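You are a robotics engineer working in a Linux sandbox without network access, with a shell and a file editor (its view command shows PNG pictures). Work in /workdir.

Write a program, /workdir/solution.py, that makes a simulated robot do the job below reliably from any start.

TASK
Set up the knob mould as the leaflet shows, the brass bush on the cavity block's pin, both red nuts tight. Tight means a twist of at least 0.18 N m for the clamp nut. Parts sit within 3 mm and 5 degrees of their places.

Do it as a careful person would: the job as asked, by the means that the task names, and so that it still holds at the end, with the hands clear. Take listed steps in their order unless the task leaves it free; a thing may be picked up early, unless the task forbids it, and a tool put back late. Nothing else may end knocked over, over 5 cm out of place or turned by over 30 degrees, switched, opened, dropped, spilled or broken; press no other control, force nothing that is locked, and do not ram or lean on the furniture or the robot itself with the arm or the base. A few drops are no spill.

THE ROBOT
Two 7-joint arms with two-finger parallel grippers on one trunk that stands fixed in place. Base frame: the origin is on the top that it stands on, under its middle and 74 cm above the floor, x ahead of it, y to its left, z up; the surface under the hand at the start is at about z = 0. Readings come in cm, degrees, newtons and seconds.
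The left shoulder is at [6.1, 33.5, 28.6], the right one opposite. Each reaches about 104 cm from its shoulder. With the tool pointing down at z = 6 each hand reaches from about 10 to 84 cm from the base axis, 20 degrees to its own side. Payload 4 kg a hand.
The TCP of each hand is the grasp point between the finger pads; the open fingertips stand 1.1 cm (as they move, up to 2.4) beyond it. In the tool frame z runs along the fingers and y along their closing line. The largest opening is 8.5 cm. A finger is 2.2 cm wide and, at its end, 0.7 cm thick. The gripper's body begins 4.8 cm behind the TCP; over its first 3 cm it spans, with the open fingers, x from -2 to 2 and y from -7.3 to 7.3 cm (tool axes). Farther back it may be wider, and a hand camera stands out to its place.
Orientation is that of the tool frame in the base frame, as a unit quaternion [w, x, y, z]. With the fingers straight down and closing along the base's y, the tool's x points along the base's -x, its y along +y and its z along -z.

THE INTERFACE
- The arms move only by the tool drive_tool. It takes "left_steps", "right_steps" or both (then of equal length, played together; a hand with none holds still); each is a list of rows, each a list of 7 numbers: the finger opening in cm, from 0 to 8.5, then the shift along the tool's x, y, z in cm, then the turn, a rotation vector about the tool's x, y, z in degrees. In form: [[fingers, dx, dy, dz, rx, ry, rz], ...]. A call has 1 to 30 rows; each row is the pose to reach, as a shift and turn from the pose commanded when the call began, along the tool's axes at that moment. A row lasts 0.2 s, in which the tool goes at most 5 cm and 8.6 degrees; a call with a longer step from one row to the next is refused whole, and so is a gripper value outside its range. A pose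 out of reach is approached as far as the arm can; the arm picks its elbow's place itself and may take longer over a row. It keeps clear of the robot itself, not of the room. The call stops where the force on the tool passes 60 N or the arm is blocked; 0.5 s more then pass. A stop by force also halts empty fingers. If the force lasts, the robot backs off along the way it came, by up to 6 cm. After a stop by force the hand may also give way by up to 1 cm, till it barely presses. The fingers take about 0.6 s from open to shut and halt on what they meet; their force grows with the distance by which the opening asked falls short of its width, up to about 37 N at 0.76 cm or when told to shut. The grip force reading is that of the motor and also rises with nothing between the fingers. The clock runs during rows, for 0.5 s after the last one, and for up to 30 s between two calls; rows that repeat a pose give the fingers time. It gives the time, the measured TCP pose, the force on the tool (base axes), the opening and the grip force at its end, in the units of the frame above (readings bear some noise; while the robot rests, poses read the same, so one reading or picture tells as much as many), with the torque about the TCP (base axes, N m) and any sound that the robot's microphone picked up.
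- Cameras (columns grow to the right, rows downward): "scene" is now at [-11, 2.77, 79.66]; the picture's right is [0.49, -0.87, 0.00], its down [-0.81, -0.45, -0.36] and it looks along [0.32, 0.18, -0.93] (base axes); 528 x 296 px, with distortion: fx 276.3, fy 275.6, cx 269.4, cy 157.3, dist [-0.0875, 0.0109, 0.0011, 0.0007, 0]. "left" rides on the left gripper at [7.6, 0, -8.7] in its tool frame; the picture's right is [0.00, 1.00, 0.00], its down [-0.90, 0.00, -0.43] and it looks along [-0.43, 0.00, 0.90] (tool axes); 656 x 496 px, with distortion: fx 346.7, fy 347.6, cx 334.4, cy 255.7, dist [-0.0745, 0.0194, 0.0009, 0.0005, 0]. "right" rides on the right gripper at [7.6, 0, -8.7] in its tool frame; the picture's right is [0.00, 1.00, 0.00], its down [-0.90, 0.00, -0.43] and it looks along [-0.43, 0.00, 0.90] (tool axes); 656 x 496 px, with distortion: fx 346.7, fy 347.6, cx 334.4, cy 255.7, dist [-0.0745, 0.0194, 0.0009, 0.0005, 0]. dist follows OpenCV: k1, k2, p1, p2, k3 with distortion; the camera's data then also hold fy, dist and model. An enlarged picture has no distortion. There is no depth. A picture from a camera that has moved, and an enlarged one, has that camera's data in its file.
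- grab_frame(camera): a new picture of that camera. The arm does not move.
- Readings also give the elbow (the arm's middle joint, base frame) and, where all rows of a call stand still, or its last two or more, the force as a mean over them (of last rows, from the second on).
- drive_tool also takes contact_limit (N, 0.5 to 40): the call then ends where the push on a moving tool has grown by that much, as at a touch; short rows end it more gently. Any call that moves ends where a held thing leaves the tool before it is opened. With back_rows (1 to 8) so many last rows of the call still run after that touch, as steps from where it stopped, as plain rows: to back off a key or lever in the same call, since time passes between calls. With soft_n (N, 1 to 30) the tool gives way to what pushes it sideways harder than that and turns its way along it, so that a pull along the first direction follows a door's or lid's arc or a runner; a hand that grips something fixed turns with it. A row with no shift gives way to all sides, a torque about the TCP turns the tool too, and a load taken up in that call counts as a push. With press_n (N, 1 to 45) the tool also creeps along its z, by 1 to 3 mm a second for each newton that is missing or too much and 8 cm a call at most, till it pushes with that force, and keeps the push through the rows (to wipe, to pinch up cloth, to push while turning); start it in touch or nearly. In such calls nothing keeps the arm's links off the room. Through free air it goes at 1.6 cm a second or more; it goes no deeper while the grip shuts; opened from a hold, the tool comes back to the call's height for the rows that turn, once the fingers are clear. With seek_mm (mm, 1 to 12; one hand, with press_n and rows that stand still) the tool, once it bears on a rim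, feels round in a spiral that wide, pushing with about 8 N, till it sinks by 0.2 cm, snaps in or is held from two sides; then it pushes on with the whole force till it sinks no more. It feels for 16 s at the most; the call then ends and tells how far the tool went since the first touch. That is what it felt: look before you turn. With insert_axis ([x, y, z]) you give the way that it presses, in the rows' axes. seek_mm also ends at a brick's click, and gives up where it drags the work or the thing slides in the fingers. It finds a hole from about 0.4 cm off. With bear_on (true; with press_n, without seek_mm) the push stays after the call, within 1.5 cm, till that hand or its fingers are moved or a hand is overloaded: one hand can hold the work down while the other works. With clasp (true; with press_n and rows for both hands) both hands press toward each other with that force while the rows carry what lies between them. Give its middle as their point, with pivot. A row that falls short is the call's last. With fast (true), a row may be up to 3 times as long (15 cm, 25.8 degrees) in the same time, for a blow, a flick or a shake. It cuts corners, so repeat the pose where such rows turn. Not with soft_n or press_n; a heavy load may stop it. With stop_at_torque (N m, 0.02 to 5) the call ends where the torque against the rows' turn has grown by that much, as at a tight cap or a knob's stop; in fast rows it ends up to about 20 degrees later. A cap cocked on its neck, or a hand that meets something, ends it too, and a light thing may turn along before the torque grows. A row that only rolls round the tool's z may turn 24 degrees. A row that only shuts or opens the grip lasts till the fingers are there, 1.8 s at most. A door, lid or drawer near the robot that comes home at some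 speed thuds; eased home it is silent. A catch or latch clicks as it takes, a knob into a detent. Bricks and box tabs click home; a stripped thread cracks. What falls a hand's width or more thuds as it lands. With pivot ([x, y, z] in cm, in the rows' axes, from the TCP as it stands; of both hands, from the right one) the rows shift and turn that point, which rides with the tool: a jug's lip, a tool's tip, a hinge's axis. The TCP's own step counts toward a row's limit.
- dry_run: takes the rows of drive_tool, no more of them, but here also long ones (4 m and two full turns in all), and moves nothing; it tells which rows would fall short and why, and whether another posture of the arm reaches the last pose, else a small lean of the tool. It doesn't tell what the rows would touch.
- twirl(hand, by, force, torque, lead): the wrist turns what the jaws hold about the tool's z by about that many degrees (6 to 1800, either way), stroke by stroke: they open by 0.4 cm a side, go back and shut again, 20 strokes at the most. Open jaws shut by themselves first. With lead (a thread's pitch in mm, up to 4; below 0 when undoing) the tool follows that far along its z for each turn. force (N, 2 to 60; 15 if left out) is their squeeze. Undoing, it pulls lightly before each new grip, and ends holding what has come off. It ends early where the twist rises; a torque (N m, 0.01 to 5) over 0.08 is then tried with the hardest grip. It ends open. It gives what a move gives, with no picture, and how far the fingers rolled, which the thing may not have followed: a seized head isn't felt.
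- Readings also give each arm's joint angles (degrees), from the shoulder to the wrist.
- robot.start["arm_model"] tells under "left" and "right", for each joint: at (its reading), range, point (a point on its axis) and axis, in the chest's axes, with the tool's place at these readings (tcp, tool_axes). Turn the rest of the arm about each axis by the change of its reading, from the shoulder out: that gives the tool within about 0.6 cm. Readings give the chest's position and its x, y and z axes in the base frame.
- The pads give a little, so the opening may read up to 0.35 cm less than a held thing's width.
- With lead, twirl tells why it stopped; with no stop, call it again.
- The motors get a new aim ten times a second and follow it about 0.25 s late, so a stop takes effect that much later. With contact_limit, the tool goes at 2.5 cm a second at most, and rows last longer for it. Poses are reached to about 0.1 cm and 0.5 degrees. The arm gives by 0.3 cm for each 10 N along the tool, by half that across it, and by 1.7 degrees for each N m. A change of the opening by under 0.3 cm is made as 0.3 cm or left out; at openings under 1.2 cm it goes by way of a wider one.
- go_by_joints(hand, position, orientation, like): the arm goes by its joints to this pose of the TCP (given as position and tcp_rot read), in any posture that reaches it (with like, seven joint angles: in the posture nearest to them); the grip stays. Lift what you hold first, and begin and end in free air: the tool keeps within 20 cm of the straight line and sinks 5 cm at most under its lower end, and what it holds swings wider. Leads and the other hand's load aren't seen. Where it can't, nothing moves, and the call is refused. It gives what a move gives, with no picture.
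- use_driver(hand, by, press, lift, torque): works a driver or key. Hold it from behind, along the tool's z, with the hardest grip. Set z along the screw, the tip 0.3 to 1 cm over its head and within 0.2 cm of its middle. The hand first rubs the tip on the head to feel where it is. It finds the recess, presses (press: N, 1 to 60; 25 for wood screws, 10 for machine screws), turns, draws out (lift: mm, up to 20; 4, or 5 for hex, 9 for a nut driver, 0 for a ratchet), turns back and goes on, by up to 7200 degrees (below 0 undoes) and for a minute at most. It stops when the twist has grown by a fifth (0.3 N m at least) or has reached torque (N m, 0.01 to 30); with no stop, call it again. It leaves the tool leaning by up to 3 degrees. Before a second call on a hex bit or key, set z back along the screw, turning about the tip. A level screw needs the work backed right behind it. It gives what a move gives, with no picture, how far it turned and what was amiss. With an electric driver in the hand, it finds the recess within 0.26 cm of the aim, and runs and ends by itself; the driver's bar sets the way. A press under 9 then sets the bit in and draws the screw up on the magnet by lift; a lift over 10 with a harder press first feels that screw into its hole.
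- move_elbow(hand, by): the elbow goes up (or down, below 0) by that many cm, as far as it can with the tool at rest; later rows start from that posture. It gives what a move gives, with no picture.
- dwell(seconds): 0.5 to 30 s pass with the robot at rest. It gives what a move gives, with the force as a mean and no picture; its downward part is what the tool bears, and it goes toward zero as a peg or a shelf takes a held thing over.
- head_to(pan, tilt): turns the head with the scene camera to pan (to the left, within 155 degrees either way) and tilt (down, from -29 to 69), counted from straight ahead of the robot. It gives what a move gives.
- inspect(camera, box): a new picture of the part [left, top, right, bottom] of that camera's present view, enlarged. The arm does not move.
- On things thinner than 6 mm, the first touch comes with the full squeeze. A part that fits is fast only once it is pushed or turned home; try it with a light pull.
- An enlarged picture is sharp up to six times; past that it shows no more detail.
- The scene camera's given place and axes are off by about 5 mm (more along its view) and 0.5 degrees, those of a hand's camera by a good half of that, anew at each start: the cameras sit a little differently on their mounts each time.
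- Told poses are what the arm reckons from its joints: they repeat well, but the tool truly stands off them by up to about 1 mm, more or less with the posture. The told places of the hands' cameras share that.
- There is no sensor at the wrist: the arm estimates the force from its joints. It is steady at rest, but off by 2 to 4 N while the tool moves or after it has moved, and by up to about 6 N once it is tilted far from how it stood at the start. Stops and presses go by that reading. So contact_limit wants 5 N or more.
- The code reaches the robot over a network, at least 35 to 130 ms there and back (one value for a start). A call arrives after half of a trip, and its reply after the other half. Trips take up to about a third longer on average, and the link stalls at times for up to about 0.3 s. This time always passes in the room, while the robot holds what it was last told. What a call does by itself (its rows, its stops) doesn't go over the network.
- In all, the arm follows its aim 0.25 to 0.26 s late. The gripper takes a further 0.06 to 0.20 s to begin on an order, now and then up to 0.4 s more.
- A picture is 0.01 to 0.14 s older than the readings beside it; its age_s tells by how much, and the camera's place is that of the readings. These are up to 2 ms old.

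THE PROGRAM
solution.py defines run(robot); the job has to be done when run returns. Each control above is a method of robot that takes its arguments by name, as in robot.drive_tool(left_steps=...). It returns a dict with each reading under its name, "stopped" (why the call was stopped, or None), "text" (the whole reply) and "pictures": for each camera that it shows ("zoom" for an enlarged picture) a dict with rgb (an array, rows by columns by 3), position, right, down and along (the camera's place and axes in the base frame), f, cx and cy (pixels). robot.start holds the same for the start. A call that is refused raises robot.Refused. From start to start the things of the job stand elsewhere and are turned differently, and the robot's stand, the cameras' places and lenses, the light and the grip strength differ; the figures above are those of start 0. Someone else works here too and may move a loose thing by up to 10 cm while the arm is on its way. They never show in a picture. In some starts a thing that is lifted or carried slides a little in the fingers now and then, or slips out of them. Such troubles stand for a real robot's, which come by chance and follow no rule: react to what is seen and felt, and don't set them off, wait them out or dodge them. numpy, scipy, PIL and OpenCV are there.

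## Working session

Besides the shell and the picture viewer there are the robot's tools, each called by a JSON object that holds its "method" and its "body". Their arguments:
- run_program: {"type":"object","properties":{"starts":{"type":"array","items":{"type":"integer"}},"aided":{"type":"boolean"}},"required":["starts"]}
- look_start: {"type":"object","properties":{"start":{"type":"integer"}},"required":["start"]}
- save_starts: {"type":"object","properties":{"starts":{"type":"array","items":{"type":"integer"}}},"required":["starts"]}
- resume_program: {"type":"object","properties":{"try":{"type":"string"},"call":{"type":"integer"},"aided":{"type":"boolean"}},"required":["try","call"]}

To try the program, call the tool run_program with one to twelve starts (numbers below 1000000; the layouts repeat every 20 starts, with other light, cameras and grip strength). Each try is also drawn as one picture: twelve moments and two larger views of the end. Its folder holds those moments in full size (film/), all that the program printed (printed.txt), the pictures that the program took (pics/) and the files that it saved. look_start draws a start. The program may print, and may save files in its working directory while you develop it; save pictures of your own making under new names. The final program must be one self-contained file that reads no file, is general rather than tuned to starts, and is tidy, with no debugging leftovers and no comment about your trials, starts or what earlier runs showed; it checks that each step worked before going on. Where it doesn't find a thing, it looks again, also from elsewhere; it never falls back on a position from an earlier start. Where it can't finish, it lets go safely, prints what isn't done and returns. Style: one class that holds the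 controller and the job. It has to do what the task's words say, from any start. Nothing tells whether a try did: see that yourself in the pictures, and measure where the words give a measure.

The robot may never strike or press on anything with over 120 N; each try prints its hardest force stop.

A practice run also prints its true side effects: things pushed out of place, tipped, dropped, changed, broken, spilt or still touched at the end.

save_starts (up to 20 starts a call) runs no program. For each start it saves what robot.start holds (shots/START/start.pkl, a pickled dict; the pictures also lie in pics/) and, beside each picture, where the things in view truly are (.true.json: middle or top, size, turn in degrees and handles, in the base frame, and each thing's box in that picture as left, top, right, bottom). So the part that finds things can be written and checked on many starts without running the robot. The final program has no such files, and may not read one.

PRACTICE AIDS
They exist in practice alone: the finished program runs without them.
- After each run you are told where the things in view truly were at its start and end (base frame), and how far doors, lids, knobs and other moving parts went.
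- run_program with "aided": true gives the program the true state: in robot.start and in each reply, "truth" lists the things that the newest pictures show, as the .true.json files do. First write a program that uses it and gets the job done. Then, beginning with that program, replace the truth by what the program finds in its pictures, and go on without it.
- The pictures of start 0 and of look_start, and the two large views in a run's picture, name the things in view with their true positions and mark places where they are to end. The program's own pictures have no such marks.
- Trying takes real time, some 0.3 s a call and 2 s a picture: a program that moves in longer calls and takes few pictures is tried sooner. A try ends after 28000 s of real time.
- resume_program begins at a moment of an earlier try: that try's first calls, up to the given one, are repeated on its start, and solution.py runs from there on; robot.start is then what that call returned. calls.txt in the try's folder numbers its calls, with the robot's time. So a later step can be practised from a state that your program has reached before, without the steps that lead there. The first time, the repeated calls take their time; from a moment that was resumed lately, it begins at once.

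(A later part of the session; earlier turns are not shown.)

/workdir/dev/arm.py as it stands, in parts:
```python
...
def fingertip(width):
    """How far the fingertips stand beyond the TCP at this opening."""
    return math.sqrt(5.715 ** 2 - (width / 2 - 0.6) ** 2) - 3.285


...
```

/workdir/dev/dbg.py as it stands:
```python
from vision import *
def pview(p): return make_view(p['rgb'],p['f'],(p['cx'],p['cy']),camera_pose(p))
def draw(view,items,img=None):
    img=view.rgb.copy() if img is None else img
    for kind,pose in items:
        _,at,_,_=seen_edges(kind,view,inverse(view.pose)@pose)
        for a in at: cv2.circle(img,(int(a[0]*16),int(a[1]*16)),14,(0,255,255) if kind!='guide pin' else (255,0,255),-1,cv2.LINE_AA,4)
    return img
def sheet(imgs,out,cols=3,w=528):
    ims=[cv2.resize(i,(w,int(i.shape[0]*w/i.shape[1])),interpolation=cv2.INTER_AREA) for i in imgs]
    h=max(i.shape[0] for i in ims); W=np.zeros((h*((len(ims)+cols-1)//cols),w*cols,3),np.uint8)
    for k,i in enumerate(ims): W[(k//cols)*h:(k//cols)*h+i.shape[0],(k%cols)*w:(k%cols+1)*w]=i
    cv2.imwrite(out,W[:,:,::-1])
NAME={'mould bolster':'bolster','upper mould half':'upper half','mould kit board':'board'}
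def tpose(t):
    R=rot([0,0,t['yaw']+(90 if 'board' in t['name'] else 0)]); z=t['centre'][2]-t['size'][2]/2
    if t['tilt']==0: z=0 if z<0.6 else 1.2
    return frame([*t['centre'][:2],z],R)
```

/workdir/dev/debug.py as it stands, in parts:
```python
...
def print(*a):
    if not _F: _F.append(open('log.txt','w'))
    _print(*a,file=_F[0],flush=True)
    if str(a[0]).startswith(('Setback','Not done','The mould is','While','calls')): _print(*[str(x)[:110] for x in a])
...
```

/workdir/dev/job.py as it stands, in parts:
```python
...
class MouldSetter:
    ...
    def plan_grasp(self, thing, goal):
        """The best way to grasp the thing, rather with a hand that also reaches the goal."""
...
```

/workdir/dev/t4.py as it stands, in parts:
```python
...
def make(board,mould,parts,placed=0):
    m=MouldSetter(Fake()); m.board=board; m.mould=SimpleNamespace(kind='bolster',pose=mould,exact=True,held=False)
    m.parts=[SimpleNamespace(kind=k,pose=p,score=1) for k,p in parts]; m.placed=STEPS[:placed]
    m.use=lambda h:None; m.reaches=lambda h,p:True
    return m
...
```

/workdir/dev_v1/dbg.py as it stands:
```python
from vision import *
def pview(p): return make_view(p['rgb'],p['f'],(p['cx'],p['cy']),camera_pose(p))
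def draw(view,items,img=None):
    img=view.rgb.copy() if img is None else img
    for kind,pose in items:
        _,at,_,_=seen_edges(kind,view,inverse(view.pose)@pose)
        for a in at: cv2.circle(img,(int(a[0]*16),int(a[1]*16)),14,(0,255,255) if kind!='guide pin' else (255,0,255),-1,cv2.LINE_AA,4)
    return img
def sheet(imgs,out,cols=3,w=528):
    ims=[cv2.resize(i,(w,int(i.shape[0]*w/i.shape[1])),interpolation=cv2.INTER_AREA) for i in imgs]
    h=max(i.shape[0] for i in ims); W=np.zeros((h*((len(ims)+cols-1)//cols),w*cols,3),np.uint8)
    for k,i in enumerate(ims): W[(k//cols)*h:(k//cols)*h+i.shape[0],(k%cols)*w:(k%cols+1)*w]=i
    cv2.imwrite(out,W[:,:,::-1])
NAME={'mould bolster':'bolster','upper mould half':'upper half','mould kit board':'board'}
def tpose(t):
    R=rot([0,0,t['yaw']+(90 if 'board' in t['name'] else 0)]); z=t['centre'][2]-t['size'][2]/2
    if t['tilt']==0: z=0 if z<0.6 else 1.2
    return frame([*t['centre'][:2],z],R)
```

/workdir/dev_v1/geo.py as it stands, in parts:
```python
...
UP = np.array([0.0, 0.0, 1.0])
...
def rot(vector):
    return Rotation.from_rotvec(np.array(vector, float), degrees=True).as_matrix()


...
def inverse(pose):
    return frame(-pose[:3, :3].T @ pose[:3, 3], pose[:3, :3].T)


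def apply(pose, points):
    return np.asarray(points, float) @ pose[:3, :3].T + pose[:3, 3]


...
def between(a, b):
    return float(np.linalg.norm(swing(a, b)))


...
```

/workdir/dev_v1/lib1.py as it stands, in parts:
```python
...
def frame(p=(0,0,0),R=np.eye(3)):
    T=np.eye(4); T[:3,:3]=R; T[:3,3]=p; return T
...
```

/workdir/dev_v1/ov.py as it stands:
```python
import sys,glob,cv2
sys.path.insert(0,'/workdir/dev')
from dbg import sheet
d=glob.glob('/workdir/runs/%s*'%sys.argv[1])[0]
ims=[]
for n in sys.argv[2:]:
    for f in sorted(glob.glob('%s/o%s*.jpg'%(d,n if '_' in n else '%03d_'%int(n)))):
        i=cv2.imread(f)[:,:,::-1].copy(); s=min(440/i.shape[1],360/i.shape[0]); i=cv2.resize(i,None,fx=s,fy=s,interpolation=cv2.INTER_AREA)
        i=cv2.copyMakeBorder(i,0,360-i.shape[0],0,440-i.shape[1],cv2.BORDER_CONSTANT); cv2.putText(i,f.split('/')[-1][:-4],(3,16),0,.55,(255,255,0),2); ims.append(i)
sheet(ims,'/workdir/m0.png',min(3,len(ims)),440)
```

```bash
cd /workdir && sed -n 308,528p dev/job.py
```

```text
        if self.scene_shift is not None:
            shift = (self.board[:3, 3] - board[:3, 3]) if apart(self.board, board) < 2 else self.scene_shift
            view.pose, board = shifted(view.pose, shift), shifted(board, shift)
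        self.board = board
        view.screens = [(np.eye(4), TRUNK)]
        self.parts = []
        self.take_stock(view, AREA)

    def take_stock(self, view, area, thorough=False):
        """Adds what a plan view shows to what is known. If thorough, it also looks on top of the big parts."""
        covers = [(self.board, FIXTURES + [LABEL, box(20, 60, 0, 0, 36.3)]), (np.eye(4), TRUNK)]
        if not thorough or not self.knows_of(self.mould_kind()):
            for found in find_parts(view, area, {self.mould_kind(): 1}, [('board', self.board)], covers, self.may_be):
                self.note_mould(found.pose)
        covers += [(pose, STUD_RODS if thorough and kind == 'bolster' else SHAPES[kind].solids)
                   for kind, pose in self.bodies() if not (thorough and kind == 'upper half')]
        wanted = collections.Counter(step.kind for step in STEPS[len(self.placed):])
        wanted.subtract(part.kind for part in self.parts + [self.load] if part)
        wanted = {kind: wanted[kind] for kind in USUAL_SUPPORT if wanted[kind] > 0}
        self.parts += find_parts(view, area, wanted, self.floors(), covers, self.may_be, thorough)

    def note_mould(self, pose):
        """Takes a rough pose of the mould, unless it only bears out the exact one."""
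        if self.mould is None:
            self.mould = SimpleNamespace(kind='bolster', pose=pose, exact=False, held=False)
        if not self.mould.held:
            if pose[:3, 0] @ self.mould.pose[:3, 0] < 0:
                pose = pose @ frame(axes=rot(180 * UP))
            if apart(pose, self.mould.pose) > 0.6 or between(pose[:3, 0], self.mould.pose[:3, 0]) > 2.5:
                self.mould.pose, self.mould.exact = pose, False

    def viewpoint(self, place, hands, aside=(0, 0), roll=None, height=0.0):
        """Takes one of the hands to where its camera sees the place; aside is the place's offset in the tool's axes."""
        options = []
        for hand, azimuth, lean in itertools.product(hands, range(0, 360, 15), ((0, 0), (0, 22), (0, -22), (22, 0), (-22, 0))):
            axes = pointing_down(azimuth) @ rot([*lean, 0])
            tool = frame(place - axes @ [*aside, 0], axes)
            tool = tool @ frame((self.raised(hand, tool)[2, 3] - tool[2, 3] + height) / axes[2, 2] * UP)
            turn = 0 if roll is None else abs(wrap(azimuth - posture(hand, tool).bearing - roll)) / 20
            options.append(SimpleNamespace(hand=hand, cost=3 * any(lean) + turn, poses=[tool], points=self.carried_points(hand)))
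        option = self.choose(options, self.furniture())
        if not option:
            raise RuntimeError('no hand can look there')
        if not self.load:
            self.open_to(max(self.opening[self.hand], 6.0))
        self.move(*option.stops)

    def missed(self, thing):
        self.misses.append(SimpleNamespace(kind=thing.kind, place=middle_of(thing.kind, thing.pose), tool=self.pose()))
        return RuntimeError(f'the {thing.kind} is not where it was seen')

    def level_fit(self, thing, view, pose, score):
        """Betters the pose and score of a mould that lies flat on the board; leaves those of other things."""
        if thing is self.mould and self.calibration[self.hand] == 'exact' and self.stands_firm(pose):
            level = frame([*pose[:2, 3], BOARD_TOP], rot(heading(pose[:3, 0]) * UP))
            pose = refine(thing.kind, view, level, [0.3, 0.3, 0.01, 0.03, 0.03, 2])
            score = support(thing.kind, view, pose) / USUAL_SUPPORT[thing.kind]
        return pose, score

    def see(self, thing):
        """Measures the mould or a loose part with the hand's camera; gives the view."""
        view = self.look(thing.kind, thing.pose, 1.5 if thing.kind in BLOCKS else 2.5)
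        fingers = view.screens
        view.screens = fingers + self.things(but=thing)
        if self.load:
            view.screens.append((self.pose() @ self.load.pose, SHAPES[self.load.kind].solids))
        pose, score = self.level_fit(thing, view, thing.pose, 0.0)
        floors = [('board', self.board)] if thing is self.mould else self.floors(but=thing)
        for depth_error in (0,) if self.calibration[self.hand] else (0, 1, -1):
            if score < 0.8:
                moved = SimpleNamespace(**{**vars(view), 'pose': view.pose @ frame(depth_error * UP)})
                found, share = recognise(thing.kind, moved, thing.pose, 2.0, floors, thorough=True)
                if share > score:
                    pose, score = self.level_fit(thing, view, view.pose @ inverse(moved.pose) @ found, share)
        self.log('see', thing, pose, score, view)
        if score < (0.55 if thing is self.mould else 0.64):
            raise self.missed(thing)
        if tilt(pose) < 3 and thing.kind not in BLOCKS:
            pose = displaced(thing.kind, pose, [0, 0, 0, *swing(pose[:3, 2], UP)])
        thing.pose, view.screens = pose, fingers
        return view

    def see_load(self, touched=False):
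        """Measures how the part lies between the fingers. A heavy part, or one that has touched, may have swung."""
        kind = self.load.kind
        view = self.look(kind, self.pose() @ self.load.pose, 1.2)
        view.pose = inverse(self.pose()) @ view.pose
        view.screens = [(inverse(self.pose()) @ pose, solids) for pose, solids in view.screens + self.things()]
        pose, score = find_in_hand(kind, view, self.load.pose, touched or kind in BLOCKS)
        self.log('load', self.load, pose, score, view)
        if score > 0.3:
            self.load.slid = max(self.load.slid, apart(pose, self.load.pose))
            self.load.pose = pose

    def calibrate(self):
        """Finds how the hand's camera truly sits on its mount, from views of the mould from all round."""
        self.calibration[self.hand] = None
        rough, sightings = self.mould.pose, []
        rolls = [-135, -45, 45, 135][::1 if SIDES[self.hand] * self.reading[self.hand + '_joint angles'][6] > 0 else -1]
        for roll, aside in zip(rolls, ((0, 3.5), (0, -3.5), (2.5, 0), (-2.5, 0))):
            self.viewpoint(apply(self.mould.pose, PLATE * UP), [self.hand], aside, roll, 1.5)
            view = self.see(self.mould)
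            sightings.append((view.pose, refine(self.mould.kind, view, self.mould.pose, [1, 1, 1, 3, 3, 3], (0.2, 0.12, 0.07, 0.04))))
        last = sightings[-1][1]
        firm, under = self.stands_firm(last, 2.5), ground(apply(last, FEET), [('board', self.board)])
        correction, pose, error = solve_mount(sightings, under.max() if tilt(last) < 2.5 else under.min(), firm)
        self.log('cal', firm, np.r_[correction[:3, 3], rotvec(correction[:3, :3])].round(2), round(error, 3))
        if error > 0.06:
            raise RuntimeError('the views of the bolster disagree')
        self.corrections[self.hand] = self.corrections[self.hand] @ correction
        self.calibration[self.hand] = 'exact' if firm else 'rough'
        self.mould.pose, self.mould.exact = pose, True
        if self.scene_shift is None and apart(rough, pose) < 2:
            self.scene_shift = (middle_of('bolster', pose) - middle_of('bolster', rough)) * [1, 1, 0]
            self.board = shifted(self.board, self.scene_shift)
            for part in self.parts:
                part.pose = shifted(part.pose, self.scene_shift)

    def search(self, kind):
        """Looks over the table with the hands' cameras for a part that the head doesn't see."""
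        spots = [apply(self.board, [x, y, 0]) for x in (-27, -10, 7) for y in range(-45, 46, 18)]
        spots.sort(key=lambda spot: np.linalg.norm(spot - self.last_seen))
        roll = next(self.search_rolls)
        for spot in [self.last_seen] + ([self.mould.pose[:3, 3]] if self.mould else []) + spots:
            try:
                self.viewpoint(spot * [1, 1, 0], list(SIDES), roll=roll, height=6.0)
            except RuntimeError:
                continue
            area = (spot[0] - 12, spot[0] + 12, spot[1] - 12, spot[1] + 12)
            corners = [[x, y, 0] for x in area[:2] for y in area[2:]]
            picture = self.enlarged(self.hand, *self.window(self.hand, self.pose() @ self.mounts[self.hand], corners))
            view = plan_view([picture], area, 14)
            view.pose = camera_pose(picture) @ self.corrections[self.hand] @ inverse(camera_pose(picture)) @ view.pose
            view.screens = [(self.pose(), finger_solids(self.width())), (np.eye(4), TRUNK)]
            self.take_stock(view, area, thorough=True)
            self.log('search', spot.round(), [(p.kind, middle_of(p.kind, p.pose).round(1), round(tilt(p.pose)), round(p.score, 2)) for p in self.parts if p.kind == kind])
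            if self.knows_of(kind):
                return
        self.misses.clear()
        raise RuntimeError(f'the {kind} is nowhere to be seen')

    # ------------------------------------------------------------ picking up and putting down

    def plan_grasp(self, thing, goal):
        """The best way to grasp the thing, rather with a hand that also reaches the goal."""
        top = apply(thing.pose, body_points(thing.kind))[:, 2].max()
        onward = {hand: strain_over(hand, goal) for hand in SIDES}
        options = []
        for cost, width, tool, pose in grasps(thing.kind, thing.pose, self.floors(but=thing)):
            back = (top + 1.0 - apply(tool, [[-1.1, 0, 2.4], [1.1, 0, 2.4]])[:, 2].min()) / -tool[2, 2]
            approach = [tool @ frame(-share * back * UP) for share in (1, 0.6, 0.3, 0)]
            for hand, (extra, spare) in itertools.product(SIDES, ((0, 1.6), (0.7, 0.8), (3, 0.5))):
                opening = round(min(width + spare, 8.5), 1)
                options.append(SimpleNamespace(hand=hand, cost=cost + extra + onward[hand], poses=approach, part=pose,
                                               width=width, opening=opening, points=hand_points(opening),
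                                               later=[shifted(tool, (SAFE_HEIGHT - 1) * UP)]))
        return self.choose(options, self.obstacles())

    def pick(self, thing, goal):
        """Grasps the mould or a loose part that is to go to the goal, and lifts it."""
        self.last_seen = middle_of(thing.kind, thing.pose)
        plan = self.plan_grasp(thing, goal)
        for looks in range(6):
            if not plan:
                raise RuntimeError(f'the fingers have no room at the {thing.kind}')
            standoff = plan.poses[0]
            if self.calibration[self.hand] not in ('exact', 'rough' if thing is self.mould else 'exact'):
                self.calibrate()
            elif looks > 1 and apart(self.pose(), standoff) < 0.5 and between(self.pose()[:3, 0], standoff[:3, 0]) < 5:
                break
            self.open_to(plan.opening)
            self.go(standoff if looks else self.raised(self.hand, standoff))
            self.see(thing)
            plan = self.plan_grasp(thing, goal)
        else:
            raise RuntimeError(f'the {thing.kind} looks different each time')
        self.open_to(plan.opening)
        self.move(plan.poses[0])
        if self.feel(plan.poses[-1], 8) and apart(self.pose(), plan.poses[-1]) > 0.3:
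            self.follow(self.path_through(self.hand, [plan.poses[0]]))
            raise self.missed(thing)
        self.open_to(0.0)
        self.log('grip', thing.kind, self.width(), round(between(self.pose()[:3, 2], -UP)))
        if abs(self.width() - plan.width) > 0.3:
            self.open_to(plan.opening)
            raise self.missed(thing)
        pose = inverse(self.pose()) @ plan.part
        self.load = SimpleNamespace(kind=thing.kind, pose=shifted(pose, [0, -middle_of(thing.kind, pose)[1], 0]),
                                    width=plan.width, opening=round(min(plan.width + 1.2, 8.5), 1), slid=0.0,
                                    axis=plan.part[:3, 2],
                                    upright=max(between(self.pose()[:3, 2], -UP), tilt(plan.part)) < 5)
        self.mould.held = thing is self.mould
        self.parts = [part for part in self.parts if part is not thing]
        self.rise()
        self.see_load()

    def release(self):
        opening, self.load, self.mould.held = self.load.opening, None, False
        self.open_to(opening)

    def stands_firm(self, pose, slant=1.5):
        """Whether the bolster at this pose lies level, with all its feet on the board."""
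        return tilt(pose) < slant and ground(apply(pose, FEET), [('board', self.board)]).min() > 0

    def suits(self, pose):
        """Whether the mould can be set up at this pose: it stands firm, and both hands can turn over it."""
        studs = apply(pose, [(*stud, 0) for stud in STUDS])
        return self.stands_firm(pose) and (np.abs(studs[:, :2] - [30, 0]) < [11.5, 21]).all()

    def put_down(self):
        """Sets the load on a free spot of the board, upright if the hand can do that."""
        self.rise()
        kind, held = self.load.kind, self.load.pose
        up = held[:3, 2] if between(held[:3, 2], -UP) < 56 else np.cross(held[:3, 2], np.cross(-UP, held[:3, 2]))
        axes = rot(swing(self.pose()[:3, :3] @ up, UP)) @ self.pose()[:3, :3]
        others = self.things() + self.furniture()
        points = hand_points(self.load.opening)
        options = []
        for x, y in itertools.product(np.arange(-10, 10.1, 2), np.arange(-28, 28.1, 2)):
            spot = apply(self.board, [x, y, BOARD_TOP])
            for turn in range(0, 360, 30):
```

```bash
cd /workdir && cat dev/shapes.py dev/geo.py dev/debug.py dev/t4.py dev/t6.py
```

```text
from geo import *
# ---------------------------------------------------------------- the kit

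BOARD_TOP = 1.2
PLATE = 2.2
STUDS = ((5.6, 0.0), (-5.6, 0.0))
PIN_HOLES = ((3.4, 1.7), (-3.4, -1.7))


def rod(radius, low, high, x=0.0, y=0.0):
    return SimpleNamespace(round=True, middle=np.array([x, y, (low + high) / 2]),
                           half=np.array([radius, radius, (high - low) / 2]))


def box(half_x, half_y, low, high, x=0.0, y=0.0):
    return SimpleNamespace(round=False, middle=np.array([x, y, (low + high) / 2]),
                           half=np.array([half_x, half_y, (high - low) / 2]))


def shape(solids, rings=(), step=0.12):
    """A part, its z along its axis from its foot: solids, and rings (radius, z, x, y) seen on them."""
    return SimpleNamespace(solids=solids, rings=[(*ring, 0.0, 0.0)[:4] for ring in rings], step=step)


FEET = [[x, y, 0] for x in (-6.6, 6.6) for y in (-3.0, 3.0)]
STUD_RODS = [rod(0.385, PLATE, 6.6, *xy) for xy in STUDS]
STUD_ENDS = [(0.27, 6.8, *xy) for xy in STUDS]
UPPER_HOLES = [(1.125, 0.0, 0.0)] + [(0.64, *xy) for xy in PIN_HOLES] + [(0.567, *xy) for xy in STUDS]
SHAPES = {
    'board': shape([box(14.0, 33.0, 0, BOARD_TOP)], step=0.5),
    'bolster': shape([box(7.2, 3.6, 0.2, PLATE)] + STUD_RODS,
                     [(2.14, PLATE)] + [(0.633, PLATE, *xy) for xy in PIN_HOLES] + STUD_ENDS, 0.25),
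    'upper half': shape([box(7.0, 2.8, 0, 2.8)], [(radius, 2.8, x, y) for radius, x, y in UPPER_HOLES], 0.25),
    'closed mould': shape([box(7.2, 3.6, 0.2, PLATE), box(7.0, 2.8, PLATE, 5.0)] + STUD_RODS,
                          [(radius, 5.0, x, y) for radius, x, y in UPPER_HOLES] + STUD_ENDS, 0.25),
    'guide pin': shape([rod(0.5, 0.125, 3.875)], [(0.38, 0.0), (0.38, 4.0)]),
    'cavity block': shape([rod(2.0, 0.1, 2.2), rod(0.5, 2.2, 2.94)], [(1.396, 2.2), (0.4, 3.05)]),
    'brass bush': shape([rod(0.8, 0, 1.5)], [(0.605, 0.0), (0.605, 1.5)]),
    'sprue bush': shape([rod(1.5, 0.79, 1.9), rod(0.98, 0, 0.79)], [(0.597, 1.9)]),
    'clamp nut': shape([rod(1.39, 0.38, 1.4), rod(0.8, 0, 0.38)], [(0.43, 1.4), (0.43, 0.0)]),
}
BLOCKS = ('bolster', 'upper half', 'closed mould')
REVERSIBLE = ('guide pin', 'brass bush')
HUES = {'clamp nut': (5, 44), 'cavity block': (44, 73), 'brass bush': (73, 102), 'sprue bush': (-105, -55)}
FIXTURES = [rod(1.0, BOARD_TOP, 2.4, -10.0, 18.5), rod(1.0, BOARD_TOP, 2.4, -10.0, 13.5),
            rod(0.7, BOARD_TOP, 2.4, -6.9, -20.8)]
LABEL = box(1.0, 5.8, BOARD_TOP, BOARD_TOP, 12.6, -26.5)
TRUNK = [rod(5.0, 0, 12), box(6.0, 2.8, 12, 16), rod(5.5, 0, 36, 6.0, 33.2), rod(5.5, 0, 36, 6.0, -33.2)]


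@functools.lru_cache(None)
def size(kind):
    """The part's greatest radius about its axis, and its height."""
    solids = SHAPES[kind].solids
    return (solids[0].half[0] if solids[0].round else float(np.hypot(*solids[0].half[:2])),
            max(solid.middle[2] + solid.half[2] for solid in solids))


def middle_of(kind, pose):
    return apply(pose, size(kind)[1] / 2 * UP)


def distances(points, pose, solids):
    """How far each point lies outside the solids at this pose."""
    local = apply(inverse(pose), points)
    result = np.full(local.shape[:-1], np.inf)
    for solid in solids:
        out = np.abs(local - solid.middle)
        if solid.round:
            out[..., 0], out[..., 1] = np.hypot(out[..., 0], out[..., 1]), 0
        out -= solid.half
        result = np.minimum(result, np.linalg.norm(np.maximum(out, 0), axis=-1) + np.minimum(out.max(-1), 0))
    return result
"""Sets up the knob mould as its leaflet shows. Lengths are in cm, angles in degrees."""
import collections
import functools
import heapq
import itertools
import math
from types import SimpleNamespace

import cv2
import numpy as np
from scipy.optimize import least_squares
from scipy.spatial.transform import Rotation

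UP = np.array([0.0, 0.0, 1.0])


# ---------------------------------------------------------------- geometry

def rot(vector):
    return Rotation.from_rotvec(np.array(vector, float), degrees=True).as_matrix()


def rotvec(matrix):
    return Rotation.from_matrix(matrix).as_rotvec(degrees=True)


def frame(place=(0, 0, 0), axes=None):
    pose = np.eye(4)
    pose[:3, 3] = place
    if axes is not None:
        pose[:3, :3] = axes
    return pose


def twist(values):
    """The pose made of a shift and a rotation vector."""
    return frame(values[:3], rot(values[3:6]))


def inverse(pose):
    return frame(-pose[:3, :3].T @ pose[:3, 3], pose[:3, :3].T)


def apply(pose, points):
    return np.asarray(points, float) @ pose[:3, :3].T + pose[:3, 3]


def shifted(pose, by):
    return frame(pose[:3, 3] + by, pose[:3, :3])


def apart(a, b):
    return float(np.linalg.norm(a[:3, 3] - b[:3, 3]))


def wrap(angle):
    return (angle + 180) % 360 - 180


def heading(vector):
    return math.degrees(math.atan2(vector[1], vector[0]))


def swing(a, b):
    """The rotation vector that takes direction a to direction b by the shortest way."""
    axis = np.cross(a, b)
    size = np.linalg.norm(axis)
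    angle = math.degrees(math.atan2(size, np.dot(a, b)))
    return axis / size * angle if size > 1e-9 else np.array([angle, 0.0, 0.0])


def between(a, b):
    return float(np.linalg.norm(swing(a, b)))


def tilt(pose):
    return between(pose[:3, 2], UP)




# ---- dev only
import time as _time, traceback as _tb, pickle as _pk
_N={'mould bolster':'bolster','upper mould half':'upper half'}
_print=print
_F=[]
def print(*a):
    if not _F: _F.append(open('log.txt','w'))
    _print(*a,file=_F[0],flush=True)
    if str(a[0]).startswith(('Setback','Not done','The mould is','While','calls')): _print(*[str(x)[:110] for x in a])
class _Spy:
    def __init__(s,r): s.r=r; s.n=0; s.truth={}; s.start=r.start; s.Refused=r.Refused; s.pics=0
    def __getattr__(s,k):
        f=getattr(s.r,k)
        def g(**kw):
            s.n+=1; r=f(**kw)
            if k=='inspect': s.truth=r.get('truth') or []; s.pics+=1
            if k=='dry_run' and 'every row' not in r['text']: print('   #%d dry:'%s.n,r['text'][:150].replace('\n',' '))
            elif r.get('stopped') and ('contact_limit' not in kw or 'as much as was asked' not in r['stopped']): print('   #%d stopped:'%s.n,r['stopped'])
            for l in r['text'].split('\n'):
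                if 'sound' in l[:12] or 'heard' in l: print('   #%d'%s.n,l[:120])
            return r
        return g
def _log(self,tag,*a):
    R=self.robot; head='  #%d t%.0f %s %s'%(R.n,self.reading['t'],self.hand[0],tag)
    if tag in('see','load','seat'):
        th,pose,score,view=a[:4]; k=th.kind
        W=self.pose()@pose if tag=='load' else pose; m=middle_of(k,W)
        if k in('bolster','closed mould'): m=apply(W,[0,0,3.4])
        tr=[t for t in R.truth if _N.get(t['name'],t['name'])==k.replace('closed mould','bolster')]
        e=''
        if tr:
            t=min(tr,key=lambda t:np.linalg.norm(t['centre']-m)); e=' ERR %s tilt %s'%((m-t['centre']).round(2),t.get('tilt'))
        if tag=='load': x=' d %s %.1fdeg'%((middle_of(k,pose)-middle_of(k,th.pose)).round(2),between(pose[:3,2],th.pose[:3,2]))
        elif tag=='seat': x=' local %s %.1fdeg'%(a[4][:3,3].round(2),tilt(a[4]))
        else: x=' at %s tilt %.1f'%(m.round(2),tilt(W))
        print(head,k,'%.2f'%score+x+e)
        img=view.rgb.copy(); _,at,_,_=seen_edges(k,view,inverse(view.pose)@pose)
        for p in at: cv2.circle(img,(int(p[0]*16),int(p[1]*16)),14,(255,0,255),-1,cv2.LINE_AA,4)
        cv2.imwrite('o%03d_%s.jpg'%(R.n,tag),img[:,:,::-1])
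    elif tag=='twirl':
        print(head,self.pose()[:3,3].round(2),[l[:130] for l in a[0].split('\n') if not l.startswith(('t:','left','right','chest','head'))])
    else: print(head,*a)
MouldSetter.log=_log
_sv=MouldSetter.survey
def _survey(self):
    _sv(self); print('  #%d survey'%self.robot.n,' '.join('%s%s/%.2f/t%d'%(p.kind[:2],middle_of(p.kind,p.pose)[:2].round(1).tolist(),getattr(p,'score',1),tilt(p.pose)) for p in [self.mould]+self.parts if p))
MouldSetter.survey=_survey
def run(robot):
    t=_time.process_time(); s=_Spy(robot); MouldSetter(s).run(); print('calls',s.n,'pics',s.pics,'cpu %.0f'%(_time.process_time()-t))
# offline planner check from truth-like poses
import pickle,sys,glob,time
sys.path.insert(0,'/workdir/dev')
from job import *
class Fake:
    class Refused(Exception): pass
    def __init__(s): s.start=pickle.load(open(sorted(glob.glob('/workdir/shots/*/start.pkl'))[0],'rb'))
def make(board,mould,parts,placed=0):
    m=MouldSetter(Fake()); m.board=board; m.mould=SimpleNamespace(kind='bolster',pose=mould,exact=True,held=False)
    m.parts=[SimpleNamespace(kind=k,pose=p,score=1) for k,p in parts]; m.placed=STEPS[:placed]
    m.use=lambda h:None; m.reaches=lambda h,p:True
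    return m
def why(m,thing):
    got=[]
    def ch(options,obst):
        rows=[]
        for o in options:
            e=m.effort(o)
            if e==math.inf: continue
            cloud=np.vstack([apply(p,o.points) for p in o.poses]); g=[distances(cloud,*ob).min() for ob in obst]
            rows.append((min(g),int(np.argmin(g)),o.cost,e,o.hand,o.opening,round(between(o.poses[-1][:3,2],-UP))))
        print(len(options),'options',len(rows),'reachable')
        for r in sorted(rows,reverse=True)[:4]: print('  gap %.2f obst %d cost %.1f eff %.1f'%r[:4],r[4:])
        for r in sorted([r for r in rows if r[0]>.3],key=lambda r:r[2]+r[3])[:2]: print('  ok gap %.2f obst %d cost %.1f eff %.1f'%r[:4],r[4:])
    m.choose=ch; m.plan_grasp(thing,m.mould.pose[:3,3])
if __name__=='__main__':
    B=frame([25.9,1,0]); R=rot([0,-15,0])@rot(84*UP); P=frame(np.array([11.2,2.1,4.3])-R@[0,0,3.4],R)
    m=make(B,P,[('guide pin',frame([18.5,4,1.2]))]); why(m,m.mould)
    B=frame([31.2,8.3,0],rot(-1*UP)); P=frame([25,16,1.2],rot(-178*UP))
    for a in (10,55,100,145):
        m=make(B,P,[('brass bush',resting('brass bush',rot(a*UP)@rot([0,90,0]),[23.6,23.8,0],1.2)),('upper half',frame([34,27.9,1.2],rot(-18*UP)))],3); why(m,m.parts[0])
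from t4 import *
import time
B=frame([30.3,-5.8,0],rot(3*UP)); P=frame([32.9,18.6,1.2],rot(-166*UP))
for kind in ('clamp nut',):
  for a in range(0,360,30):
    m=make(B,P,[(kind,resting(kind,rot(a*UP)@rot([0,90,0]),[30,0.3,0],1.2))],7); m.route=lambda h,g,o=():[g]
    t=time.process_time(); o=m.plan_grasp(m.parts[0],P[:3,3])
    print(kind,a,o.hand,round(o.cost,1),'lean',round(between(o.poses[-1][:3,2],-UP)),'rel',round(between(o.poses[-1][:3,2],-o.part[:3,2])),round(time.process_time()-t,1))
```

```bash
cd /workdir && head -c 5000 runs/023_start54/log.txt; echo; sed -n 1,60p runs/023_start54/calls.txt | cut -c1-260
```

```text
  #18 survey bo[10.9, 1.9]/1.00/t15 up[26.7, 15.6]/0.90/t0 ca[17.0, -17.0]/0.93/t0 sp[26.7, -23.1]/0.96/t0 cl[32.2, -10.2]/1.48/t0 cl[35.9, 9.7]/1.47/t0 br[8.6, -17.1]/1.07/t0 gu[6.4, 15.3]/0.93/t0 gu[18.6, 2.4]/0.92/t0
  #23 t40 l see bolster 0.89 at [11.22  2.29  4.33] tilt 15.1 ERR [0.02 0.19 0.03] tilt 15
  #26 t42 l see bolster 0.87 at [11.26  2.25  4.27] tilt 15.1 ERR [ 0.06  0.15 -0.03] tilt 15
  #30 t49 l see bolster 0.88 at [11.31  1.9   4.29] tilt 15.1 ERR [ 0.11 -0.2  -0.01] tilt 15
  #34 t55 l see bolster 0.84 at [11.1   1.88  4.34] tilt 15.3 ERR [-0.1  -0.22  0.04] tilt 15
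  #34 t55 l cal False [ 0.26  0.09  0.07  0.08 -0.18 -0.04] 0.011
  #44 t77 r see bolster 0.99 at [11.08  1.78  4.35] tilt 15.5 ERR [-0.12 -0.32  0.05] tilt 15
  #48 t83 r see bolster 0.94 at [11.13  2.23  4.43] tilt 15.0 ERR [-0.07  0.13  0.13] tilt 15
  #51 t88 r see bolster 0.92 at [11.54  2.14  4.29] tilt 14.9 ERR [ 0.34  0.04 -0.01] tilt 15
  #54 t91 r see bolster 0.92 at [11.46  1.76  4.38] tilt 15.3 ERR [ 0.26 -0.34  0.08] tilt 15
  #54 t91 r cal False [-0.08  0.2   0.26  0.06  0.22  0.11] 0.015
  #57 t96 r see bolster 0.95 at [11.29  2.    4.29] tilt 15.2 ERR [ 0.09 -0.1  -0.01] tilt 15
  #61 t100 r see bolster 0.96 at [11.32  2.01  4.29] tilt 15.2 ERR [ 0.12 -0.09 -0.01] tilt 15
  #66 t112 r grip bolster 3.24 10
Setback: the bolster is not where it was seen.
Setback: the right arm fell short.
  #84 survey bo[9.8, 2.5]/1.00/t12 up[27.0, 15.8]/0.94/t0 ca[17.3, -16.8]/0.93/t0 sp[27.0, -22.9]/0.96/t0 cl[32.5, -10.0]/1.48/t0 cl[36.2, 9.9]/1.47/t0 br[8.9, -16.9]/1.07/t0 gu[18.9, 2.6]/1.01/t0 gu[6.7, 15.5]/0.85/t0
  #90 t145 r see bolster 0.88 at [9.93 2.37 3.94] tilt 12.9 ERR [ 0.13 -0.13 -0.16] tilt 13
  #93 t150 r see bolster 0.85 at [9.96 2.38 3.99] tilt 12.8 ERR [ 0.16 -0.12 -0.11] tilt 13
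  #97 t158 r see bolster 0.92 at [9.93 2.39 3.99] tilt 12.6 ERR [ 0.13 -0.11 -0.11] tilt 13
  #100 t161 r see bolster 0.94 at [9.94 2.35 3.96] tilt 12.8 ERR [ 0.14 -0.15 -0.14] tilt 13
  #100 t161 r cal False [-0.01  0.02 -0.03  0.01  0.    0.18] 0.015
Setback: the fingers have no room at the bolster.
  #115 survey bo[10.0, 2.4]/1.00/t12 up[27.0, 15.8]/0.95/t0 ca[17.3, -16.8]/0.93/t0 sp[27.0, -22.9]/0.96/t0 cl[32.5, -10.0]/1.48/t0 cl[36.2, 9.9]/1.47/t0 br[8.9, -16.9]/1.07/t0 gu[18.9, 2.6]/1.01/t0 gu[6.7, 15.5]/0.87/t0
Setback: the fingers have no room at the bolster.
  #126 survey bo[10.0, 2.4]/1.00/t12 up[27.0, 15.8]/0.94/t0 ca[17.3, -16.8]/0.93/t0 sp[27.0, -22.9]/0.96/t0 cl[32.5, -10.0]/1.48/t0 cl[36.2, 9.9]/1.47/t0 br[8.9, -16.9]/1.07/t0 gu[18.9, 2.6]/1.01/t0 gu[6.7, 15.5]/0.87/t0
Setback: the fingers have no room at the bolster.
  #137 survey bo[10.0, 2.4]/1.00/t12 up[27.0, 15.8]/0.94/t0 ca[17.3, -16.8]/0.93/t0 sp[27.0, -22.9]/0.96/t0 cl[32.5, -10.0]/1.48/t0 cl[36.2, 9.9]/1.47/t0 br[8.9, -16.9]/1.07/t0 gu[18.9, 2.6]/1.01/t0 gu[6.7, 15.5]/0.86/t1
Setback: the fingers have no room at the bolster.
  #148 survey bo[10.0, 2.4]/1.00/t12 up[27.0, 15.8]/0.94/t0 ca[17.3, -16.8]/0.92/t0 sp[27.0, -22.9]/0.95/t0 cl[32.5, -10.0]/1.48/t0 cl[36.2, 9.9]/1.47/t0 br[8.9, -16.9]/1.07/t0 gu[18.9, 2.6]/1.00/t0 gu[6.7, 15.5]/0.86/t1
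Setback: the fingers have no room at the bolster.
  #159 survey bo[10.0, 2.4]/1.00/t12 up[27.0, 15.8]/0.94/t0 ca[17.3, -16.8]/0.92/t0 sp[27.0, -22.9]/0.96/t0 cl[32.5, -10.0]/1.48/t0 cl[36.2, 9.9]/1.47/t0 br[8.9, -16.9]/1.07/t0 gu[18.9, 2.6]/1.02/t0 gu[6.7, 15.5]/0.87/t0
Setback: the fingers have no room at the bolster.
  #170 survey bo[10.0, 2.4]/1.00/t12 up[27.0, 15.8]/0.94/t0 ca[17.3, -16.8]/0.92/t0 sp[27.0, -22.9]/0.96/t0 cl[32.5, -10.0]/1.48/t0 cl[36.2, 9.9]/1.47/t0 br[8.9, -16.9]/1.07/t0 gu[18.9, 2.6]/1.02/t0 gu[6.7, 15.5]/0.87/t0
Setback: the fingers have no room at the bolster.
  #181 survey bo[10.0, 2.4]/1.00/t12 up[27.0, 15.8]/0.94/t0 ca[17.3, -16.8]/0.93/t0 sp[27.0, -22.9]/0.96/t0 cl[32.5, -10.0]/1.48/t0 cl[36.2, 9.9]/1.47/t0 br[8.9, -16.9]/1.07/t0 gu[18.9, 2.6]/1.00/t0 gu[6.7, 15.5]/0.84/t0
Setback: the fingers have no room at the bolster.
  #192 survey bo[10.0, 2.4]/1.00/t12 up[27.0, 15.8]/0.94/t0 ca[17.3, -16.8]/0.92/t0 sp[27.0, -22.9]/0.96/t0 cl[32.5, -10.0]/1.48/t0 cl[36.2, 9.9]/1.47/t0 br[8.9, -16.9]/1.07/t0 gu[18.9, 2.6]/1.01/t0 gu[6.7, 15.5]/0.88/t0
Setback: the fingers have no room at the bolster.
  #203 survey bo[10.0, 2.4]/1.00/t12 up[27.0, 15.8]/0.94/t0 ca[17.3, -16.8]/0.93/t0 sp[27.0, -22.9]/0.96/t0 cl[32.5, -10.0]/1.48/t0 cl[36.2, 9.9]/1.47/t0 br[8.9, -16.9]/1.07/t0 gu[18.9, 2.6]/1.01/t0 gu[6.7, 15.5]/0.86/t1
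Setback: the fingers have no room at the bolster.
  #214 survey bo[10.0, 2.4]/1.00/t12 up[27.0, 15.8]/0.94/t0 ca[17.3, -16.8]/0.92/t0 sp[27.0, -22.9]/0.96/t0 cl[32.5, -10.0]/1.48/t0 cl[36.2, 9.9]/1.48/t0 br[8.9, -16.9]/1.07/t0 gu[18.9, 2.6]/1.01/t0 gu[6.7, 15.5]/0.88/t0
Setback: the fingers have no room at the bolster.
  #225 survey bo[10.0, 2.4]/1.00/t12 up[27.0, 15.8]/0.94/t0 ca[17.3, -16.8]/0.92/t0 sp[27.0, -22.9]/0.96/t0 cl[32.5, -10.0]/1.48/t0 cl[36.2, 9.9]/1.47/t0 br[8.9, -16.9]/1.07/t0 g
1 1.3 s drive_tool
2 4.5 s drive_tool
3 11.1 s go_by_joints
4 14.2 s go_by_joints
5 14.9 s drive_tool
6 19.6 s drive_tool
7 22.8 s go_by_joints
8 24.0 s head_to
9 24.0 s grab_frame
10 24.1 s inspect
11 24.2 s inspect
12 24.3 s inspect
13 24.3 s inspect
14 24.4 s inspect
15 24.5 s inspect
16 24.5 s inspect
17 24.6 s inspect
18 24.7 s inspect
19 33.4 s dry_run
20 38.2 s drive_tool
21 38.3 s dry_run
22 39.7 s drive_tool
23 39.8 s inspect
24 40.1 s dry_run
25 41.5 s drive_tool
26 41.5 s inspect
27 41.9 s dry_run
28 46.5 s drive_tool
29 48.6 s drive_tool
30 48.7 s inspect
31 49.0 s dry_run
32 53.6 s drive_tool
33 54.8 s drive_tool
34 54.8 s inspect
35 58.5 s drive_tool
36 58.5 s dry_run
37 62.5 s drive_tool
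38 66.0 s go_by_joints
39 69.0 s go_by_joints
40 72.1 s go_by_joints
41 72.2 s dry_run
42 72.3 s dry_run
43 76.8 s drive_tool
44 76.8 s inspect
45 77.2 s dry_run
46 81.7 s drive_tool
47 83.1 s drive_tool
48 83.2 s inspect
49 83.5 s dry_run
50 87.5 s drive_tool
51 87.5 s inspect
52 87.8 s dry_run
53 91.4 s drive_tool
54 91.5 s inspect
55 91.8 s dry_run
56 96.3 s drive_tool
57 96.4 s inspect
58 99.2 s dry_run
59 99.2 s dry_run
60 100.0 s drive_tool
```

```bash
cd /workdir && sed -n 58,72p runs/023_start54/calls.txt; ls runs/023_start54 | head -40; ls runs/023_start54/film; ls runs/023_start54/pics | sed -n 1,60p | tr '\n' ' '; cat dev/t5.py; cat dev/ov.py
```

```text
58 99.2 s dry_run
59 99.2 s dry_run
60 100.0 s drive_tool
61 100.1 s inspect
62 102.8 s dry_run
63 103.6 s drive_tool
64 108.1 s drive_tool
65 109.9 s drive_tool
66 111.9 s drive_tool
67 114.9 s drive_tool
68 115.9 s drive_tool
69 117.0 s drive_tool
70 117.7 s drive_tool
71 117.8 s dry_run
72 121.8 s drive_tool
calls.txt
film
film.png
log.txt
o023_see.jpg
o026_see.jpg
o030_see.jpg
o034_see.jpg
o044_see.jpg
o048_see.jpg
o051_see.jpg
o054_see.jpg
o057_see.jpg
o061_see.jpg
o090_see.jpg
o093_see.jpg
o097_see.jpg
o100_see.jpg
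pics
printed.txt
solution.py
00_0s.png
01_33s.png
02_54s.png
03_83s.png
04_110s.png
05_125s.png
06_165s.png
07_191s.png
08_219s.png
09_246s.png
10_271s.png
11_309s.png
000_left.json 000_left.png 000_right.json 000_right.png 000_scene.json 000_scene.png 011_scene.json 011_scene.png 012_zoom.json 012_zoom.png 013_zoom.json 013_zoom.png 014_zoom.json 014_zoom.png 015_zoom.json 015_zoom.png 016_zoom.json 016_zoom.png 017_zoom.json 017_zoom.png 018_zoom.json 018_zoom.png 019_zoom.json 019_zoom.png 020_zoom.json 020_zoom.png 027_zoom.json 027_zoom.png 030_zoom.json 030_zoom.png 035_zoom.json 035_zoom.png 040_zoom.json 040_zoom.png 053_zoom.json 053_zoom.png 058_zoom.json 058_zoom.png 061_zoom.json 061_zoom.png 065_zoom.json 065_zoom.png 068_zoom.json 068_zoom.png 073_zoom.json 073_zoom.png 091_scene.json 091_scene.png 092_zoom.json 092_zoom.png 093_zoom.json 093_zoom.png 094_zoom.json 094_zoom.png 095_zoom.json 095_zoom.png 096_zoom.json 096_zoom.png 097_zoom.json 097_zoom.png from dbg import *; from find import *
import json,glob,time
def loadpic(f):
    p=json.load(open(f[:-4]+'.json')); p={k:(np.array(v) if isinstance(v,list) else v) for k,v in p.items()}
    p['rgb']=cv2.imread(f)[:,:,::-1].copy(); return p
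def pics_of(run):
    d='/workdir/runs/'+run
    calls=[int(l.split()[0]) for l in open(d+'/calls.txt') if 'inspect' in l]
    return dict(zip(calls,sorted(glob.glob(d+'/pics/*_zoom.png'))))
if __name__=='__main__':
    P=pics_of('019_start13')
    true=frame([35.9,-6,1.2],rot(58*UP)); board=frame([31.9,-11.9,0])
    for c in (140,159,220,223,406):
        v=pview(loadpic(P[c])); v=reduced(v,60/scale_at(v,true[:3,3]))
        best=max((refine('bolster',reduced(v,8/scale_at(v,true[:3,3])),shifted(true,dz*UP),[1,1,1,3,3,3],(0.6,0.45,0.3,0.2)) for dz in (0,.5,1,1.5)),key=lambda p:evidence('bolster',v,p))
        best=refine('bolster',v,best,[1,1,1,3,3,3])
        print(c,(best[:3,3]-true[:3,3]).round(2),round(tilt(best),1),round(support('bolster',v,best),2),(inverse(v.pose)[:3,:3]@(best[:3,3]-true[:3,3])).round(2))
        t=time.time(); p,s=recognise('bolster',v,true,2.0,[('board',board)],True); print('   ',(p[:3,3]-true[:3,3]).round(2),round(s,2),round(time.time()-t,1))
import sys,glob,cv2
sys.path.insert(0,'/workdir/dev')
from dbg import sheet
d='/workdir/runs/'+sys.argv[1]
ims=[]
for n in sys.argv[2:]:
    for f in sorted(glob.glob('%s/o%s*.jpg'%(d,n if '_' in n else '%03d_'%int(n)))):
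        i=cv2.imread(f)[:,:,::-1].copy(); s=min(440/i.shape[1],360/i.shape[0]); i=cv2.resize(i,None,fx=s,fy=s,interpolation=cv2.INTER_AREA)
        i=cv2.copyMakeBorder(i,0,360-i.shape[0],0,440-i.shape[1],cv2.BORDER_CONSTANT); cv2.putText(i,f.split('/')[-1][:-4],(3,16),0,.55,(255,255,0),2); ims.append(i)
sheet(ims,'/workdir/m0.png',min(3,len(ims)),440)
```

View /workdir/runs/023_start54/film/04_110s.png

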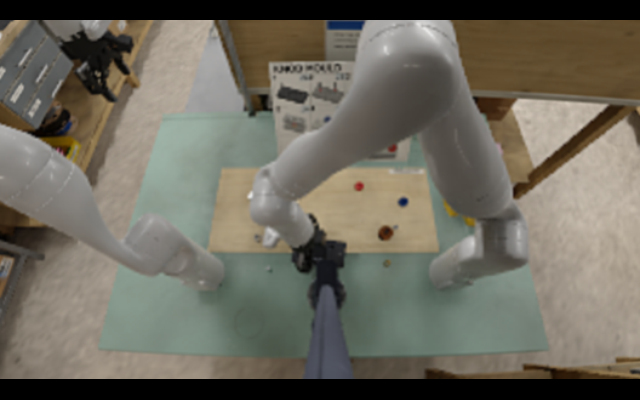

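View /workdir/runs/023_start54/o061_see.jpg

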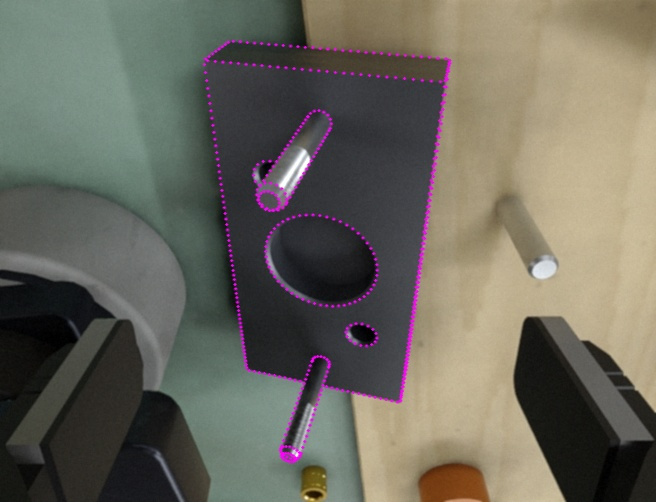

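```bash
cd /workdir && cat > dev/t10.py <<'EOF'
from t4 import *
import sys
def case(mid,tl,yaw):
    B=frame([25.9,1,0]); R=rot([0,-tl,0])@rot(yaw*UP); P=frame(np.array(mid)-R@[0,0,3.4],R)
    m=make(B,P,[('guide pin',frame([18.9,2.6,1.2]))]); m.route=lambda h,g,o=():[g]
    o=m.plan_grasp(m.mould,B[:3,3])
    if not o: print(mid,'none'); return
    t=inverse(P)@o.poses[-1]; tip=fingertip(o.width)
    print(mid,o.hand,'cost %.1f'%o.cost,'lean',round(between(o.poses[-1][:3,2],-UP)),'open',o.opening,'tips in part',apply(t,[[0,-o.width/2,tip],[0,o.width/2,tip]]).round(2).tolist(),'y',t[:3,1].round(2),'z',t[:3,2].round(2))
for mid,tl,yaw in (([11.32,2.01,4.29],15.2,84),([11.2,2.1,4.3],15,84),([11.1,2.1,4.3],15,84),([11.5,2.1,4.3],15,84),([9.94,2.35,3.96],12.8,91)): case(mid,tl,yaw)
EOF
cd dev && python3 t10.py; grep -h "bolster" ../runs/023_start54/printed.txt | head -3; ls ../runs | grep -E "start(14|34|54)$"
```

```text
[11.32, 2.01, 4.29] right cost 13.2 lean 10 open 8.5 tips in part [[1.6, 3.48, 2.33], [1.6, -3.48, 0.47]] y [-0.   -0.97 -0.26] z [-0.21  0.25 -0.94]
[11.2, 2.1, 4.3] right cost 12.0 lean 10 open 8.5 tips in part [[1.6, 3.48, 1.73], [1.6, -3.48, -0.13]] y [-0.   -0.97 -0.26] z [-0.21  0.25 -0.94]
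[11.1, 2.1, 4.3] right cost 12.0 lean 10 open 8.5 tips in part [[1.6, 3.48, 1.73], [1.6, -3.48, -0.13]] y [-0.   -0.97 -0.26] z [-0.21  0.25 -0.94]
[11.5, 2.1, 4.3] right cost 11.6 lean 10 open 8.5 tips in part [[1.0, 3.48, 2.33], [1.0, -3.48, 0.47]] y [-0.   -0.97 -0.26] z [-0.21  0.25 -0.94]
[9.94, 2.35, 3.96] none
Setback: the bolster is not where it was seen.
Setback: the fingers have no room at the bolster.
Setback: the fingers have no room at the bolster.
008_start14
018_start14
019_start14
023_start54
```

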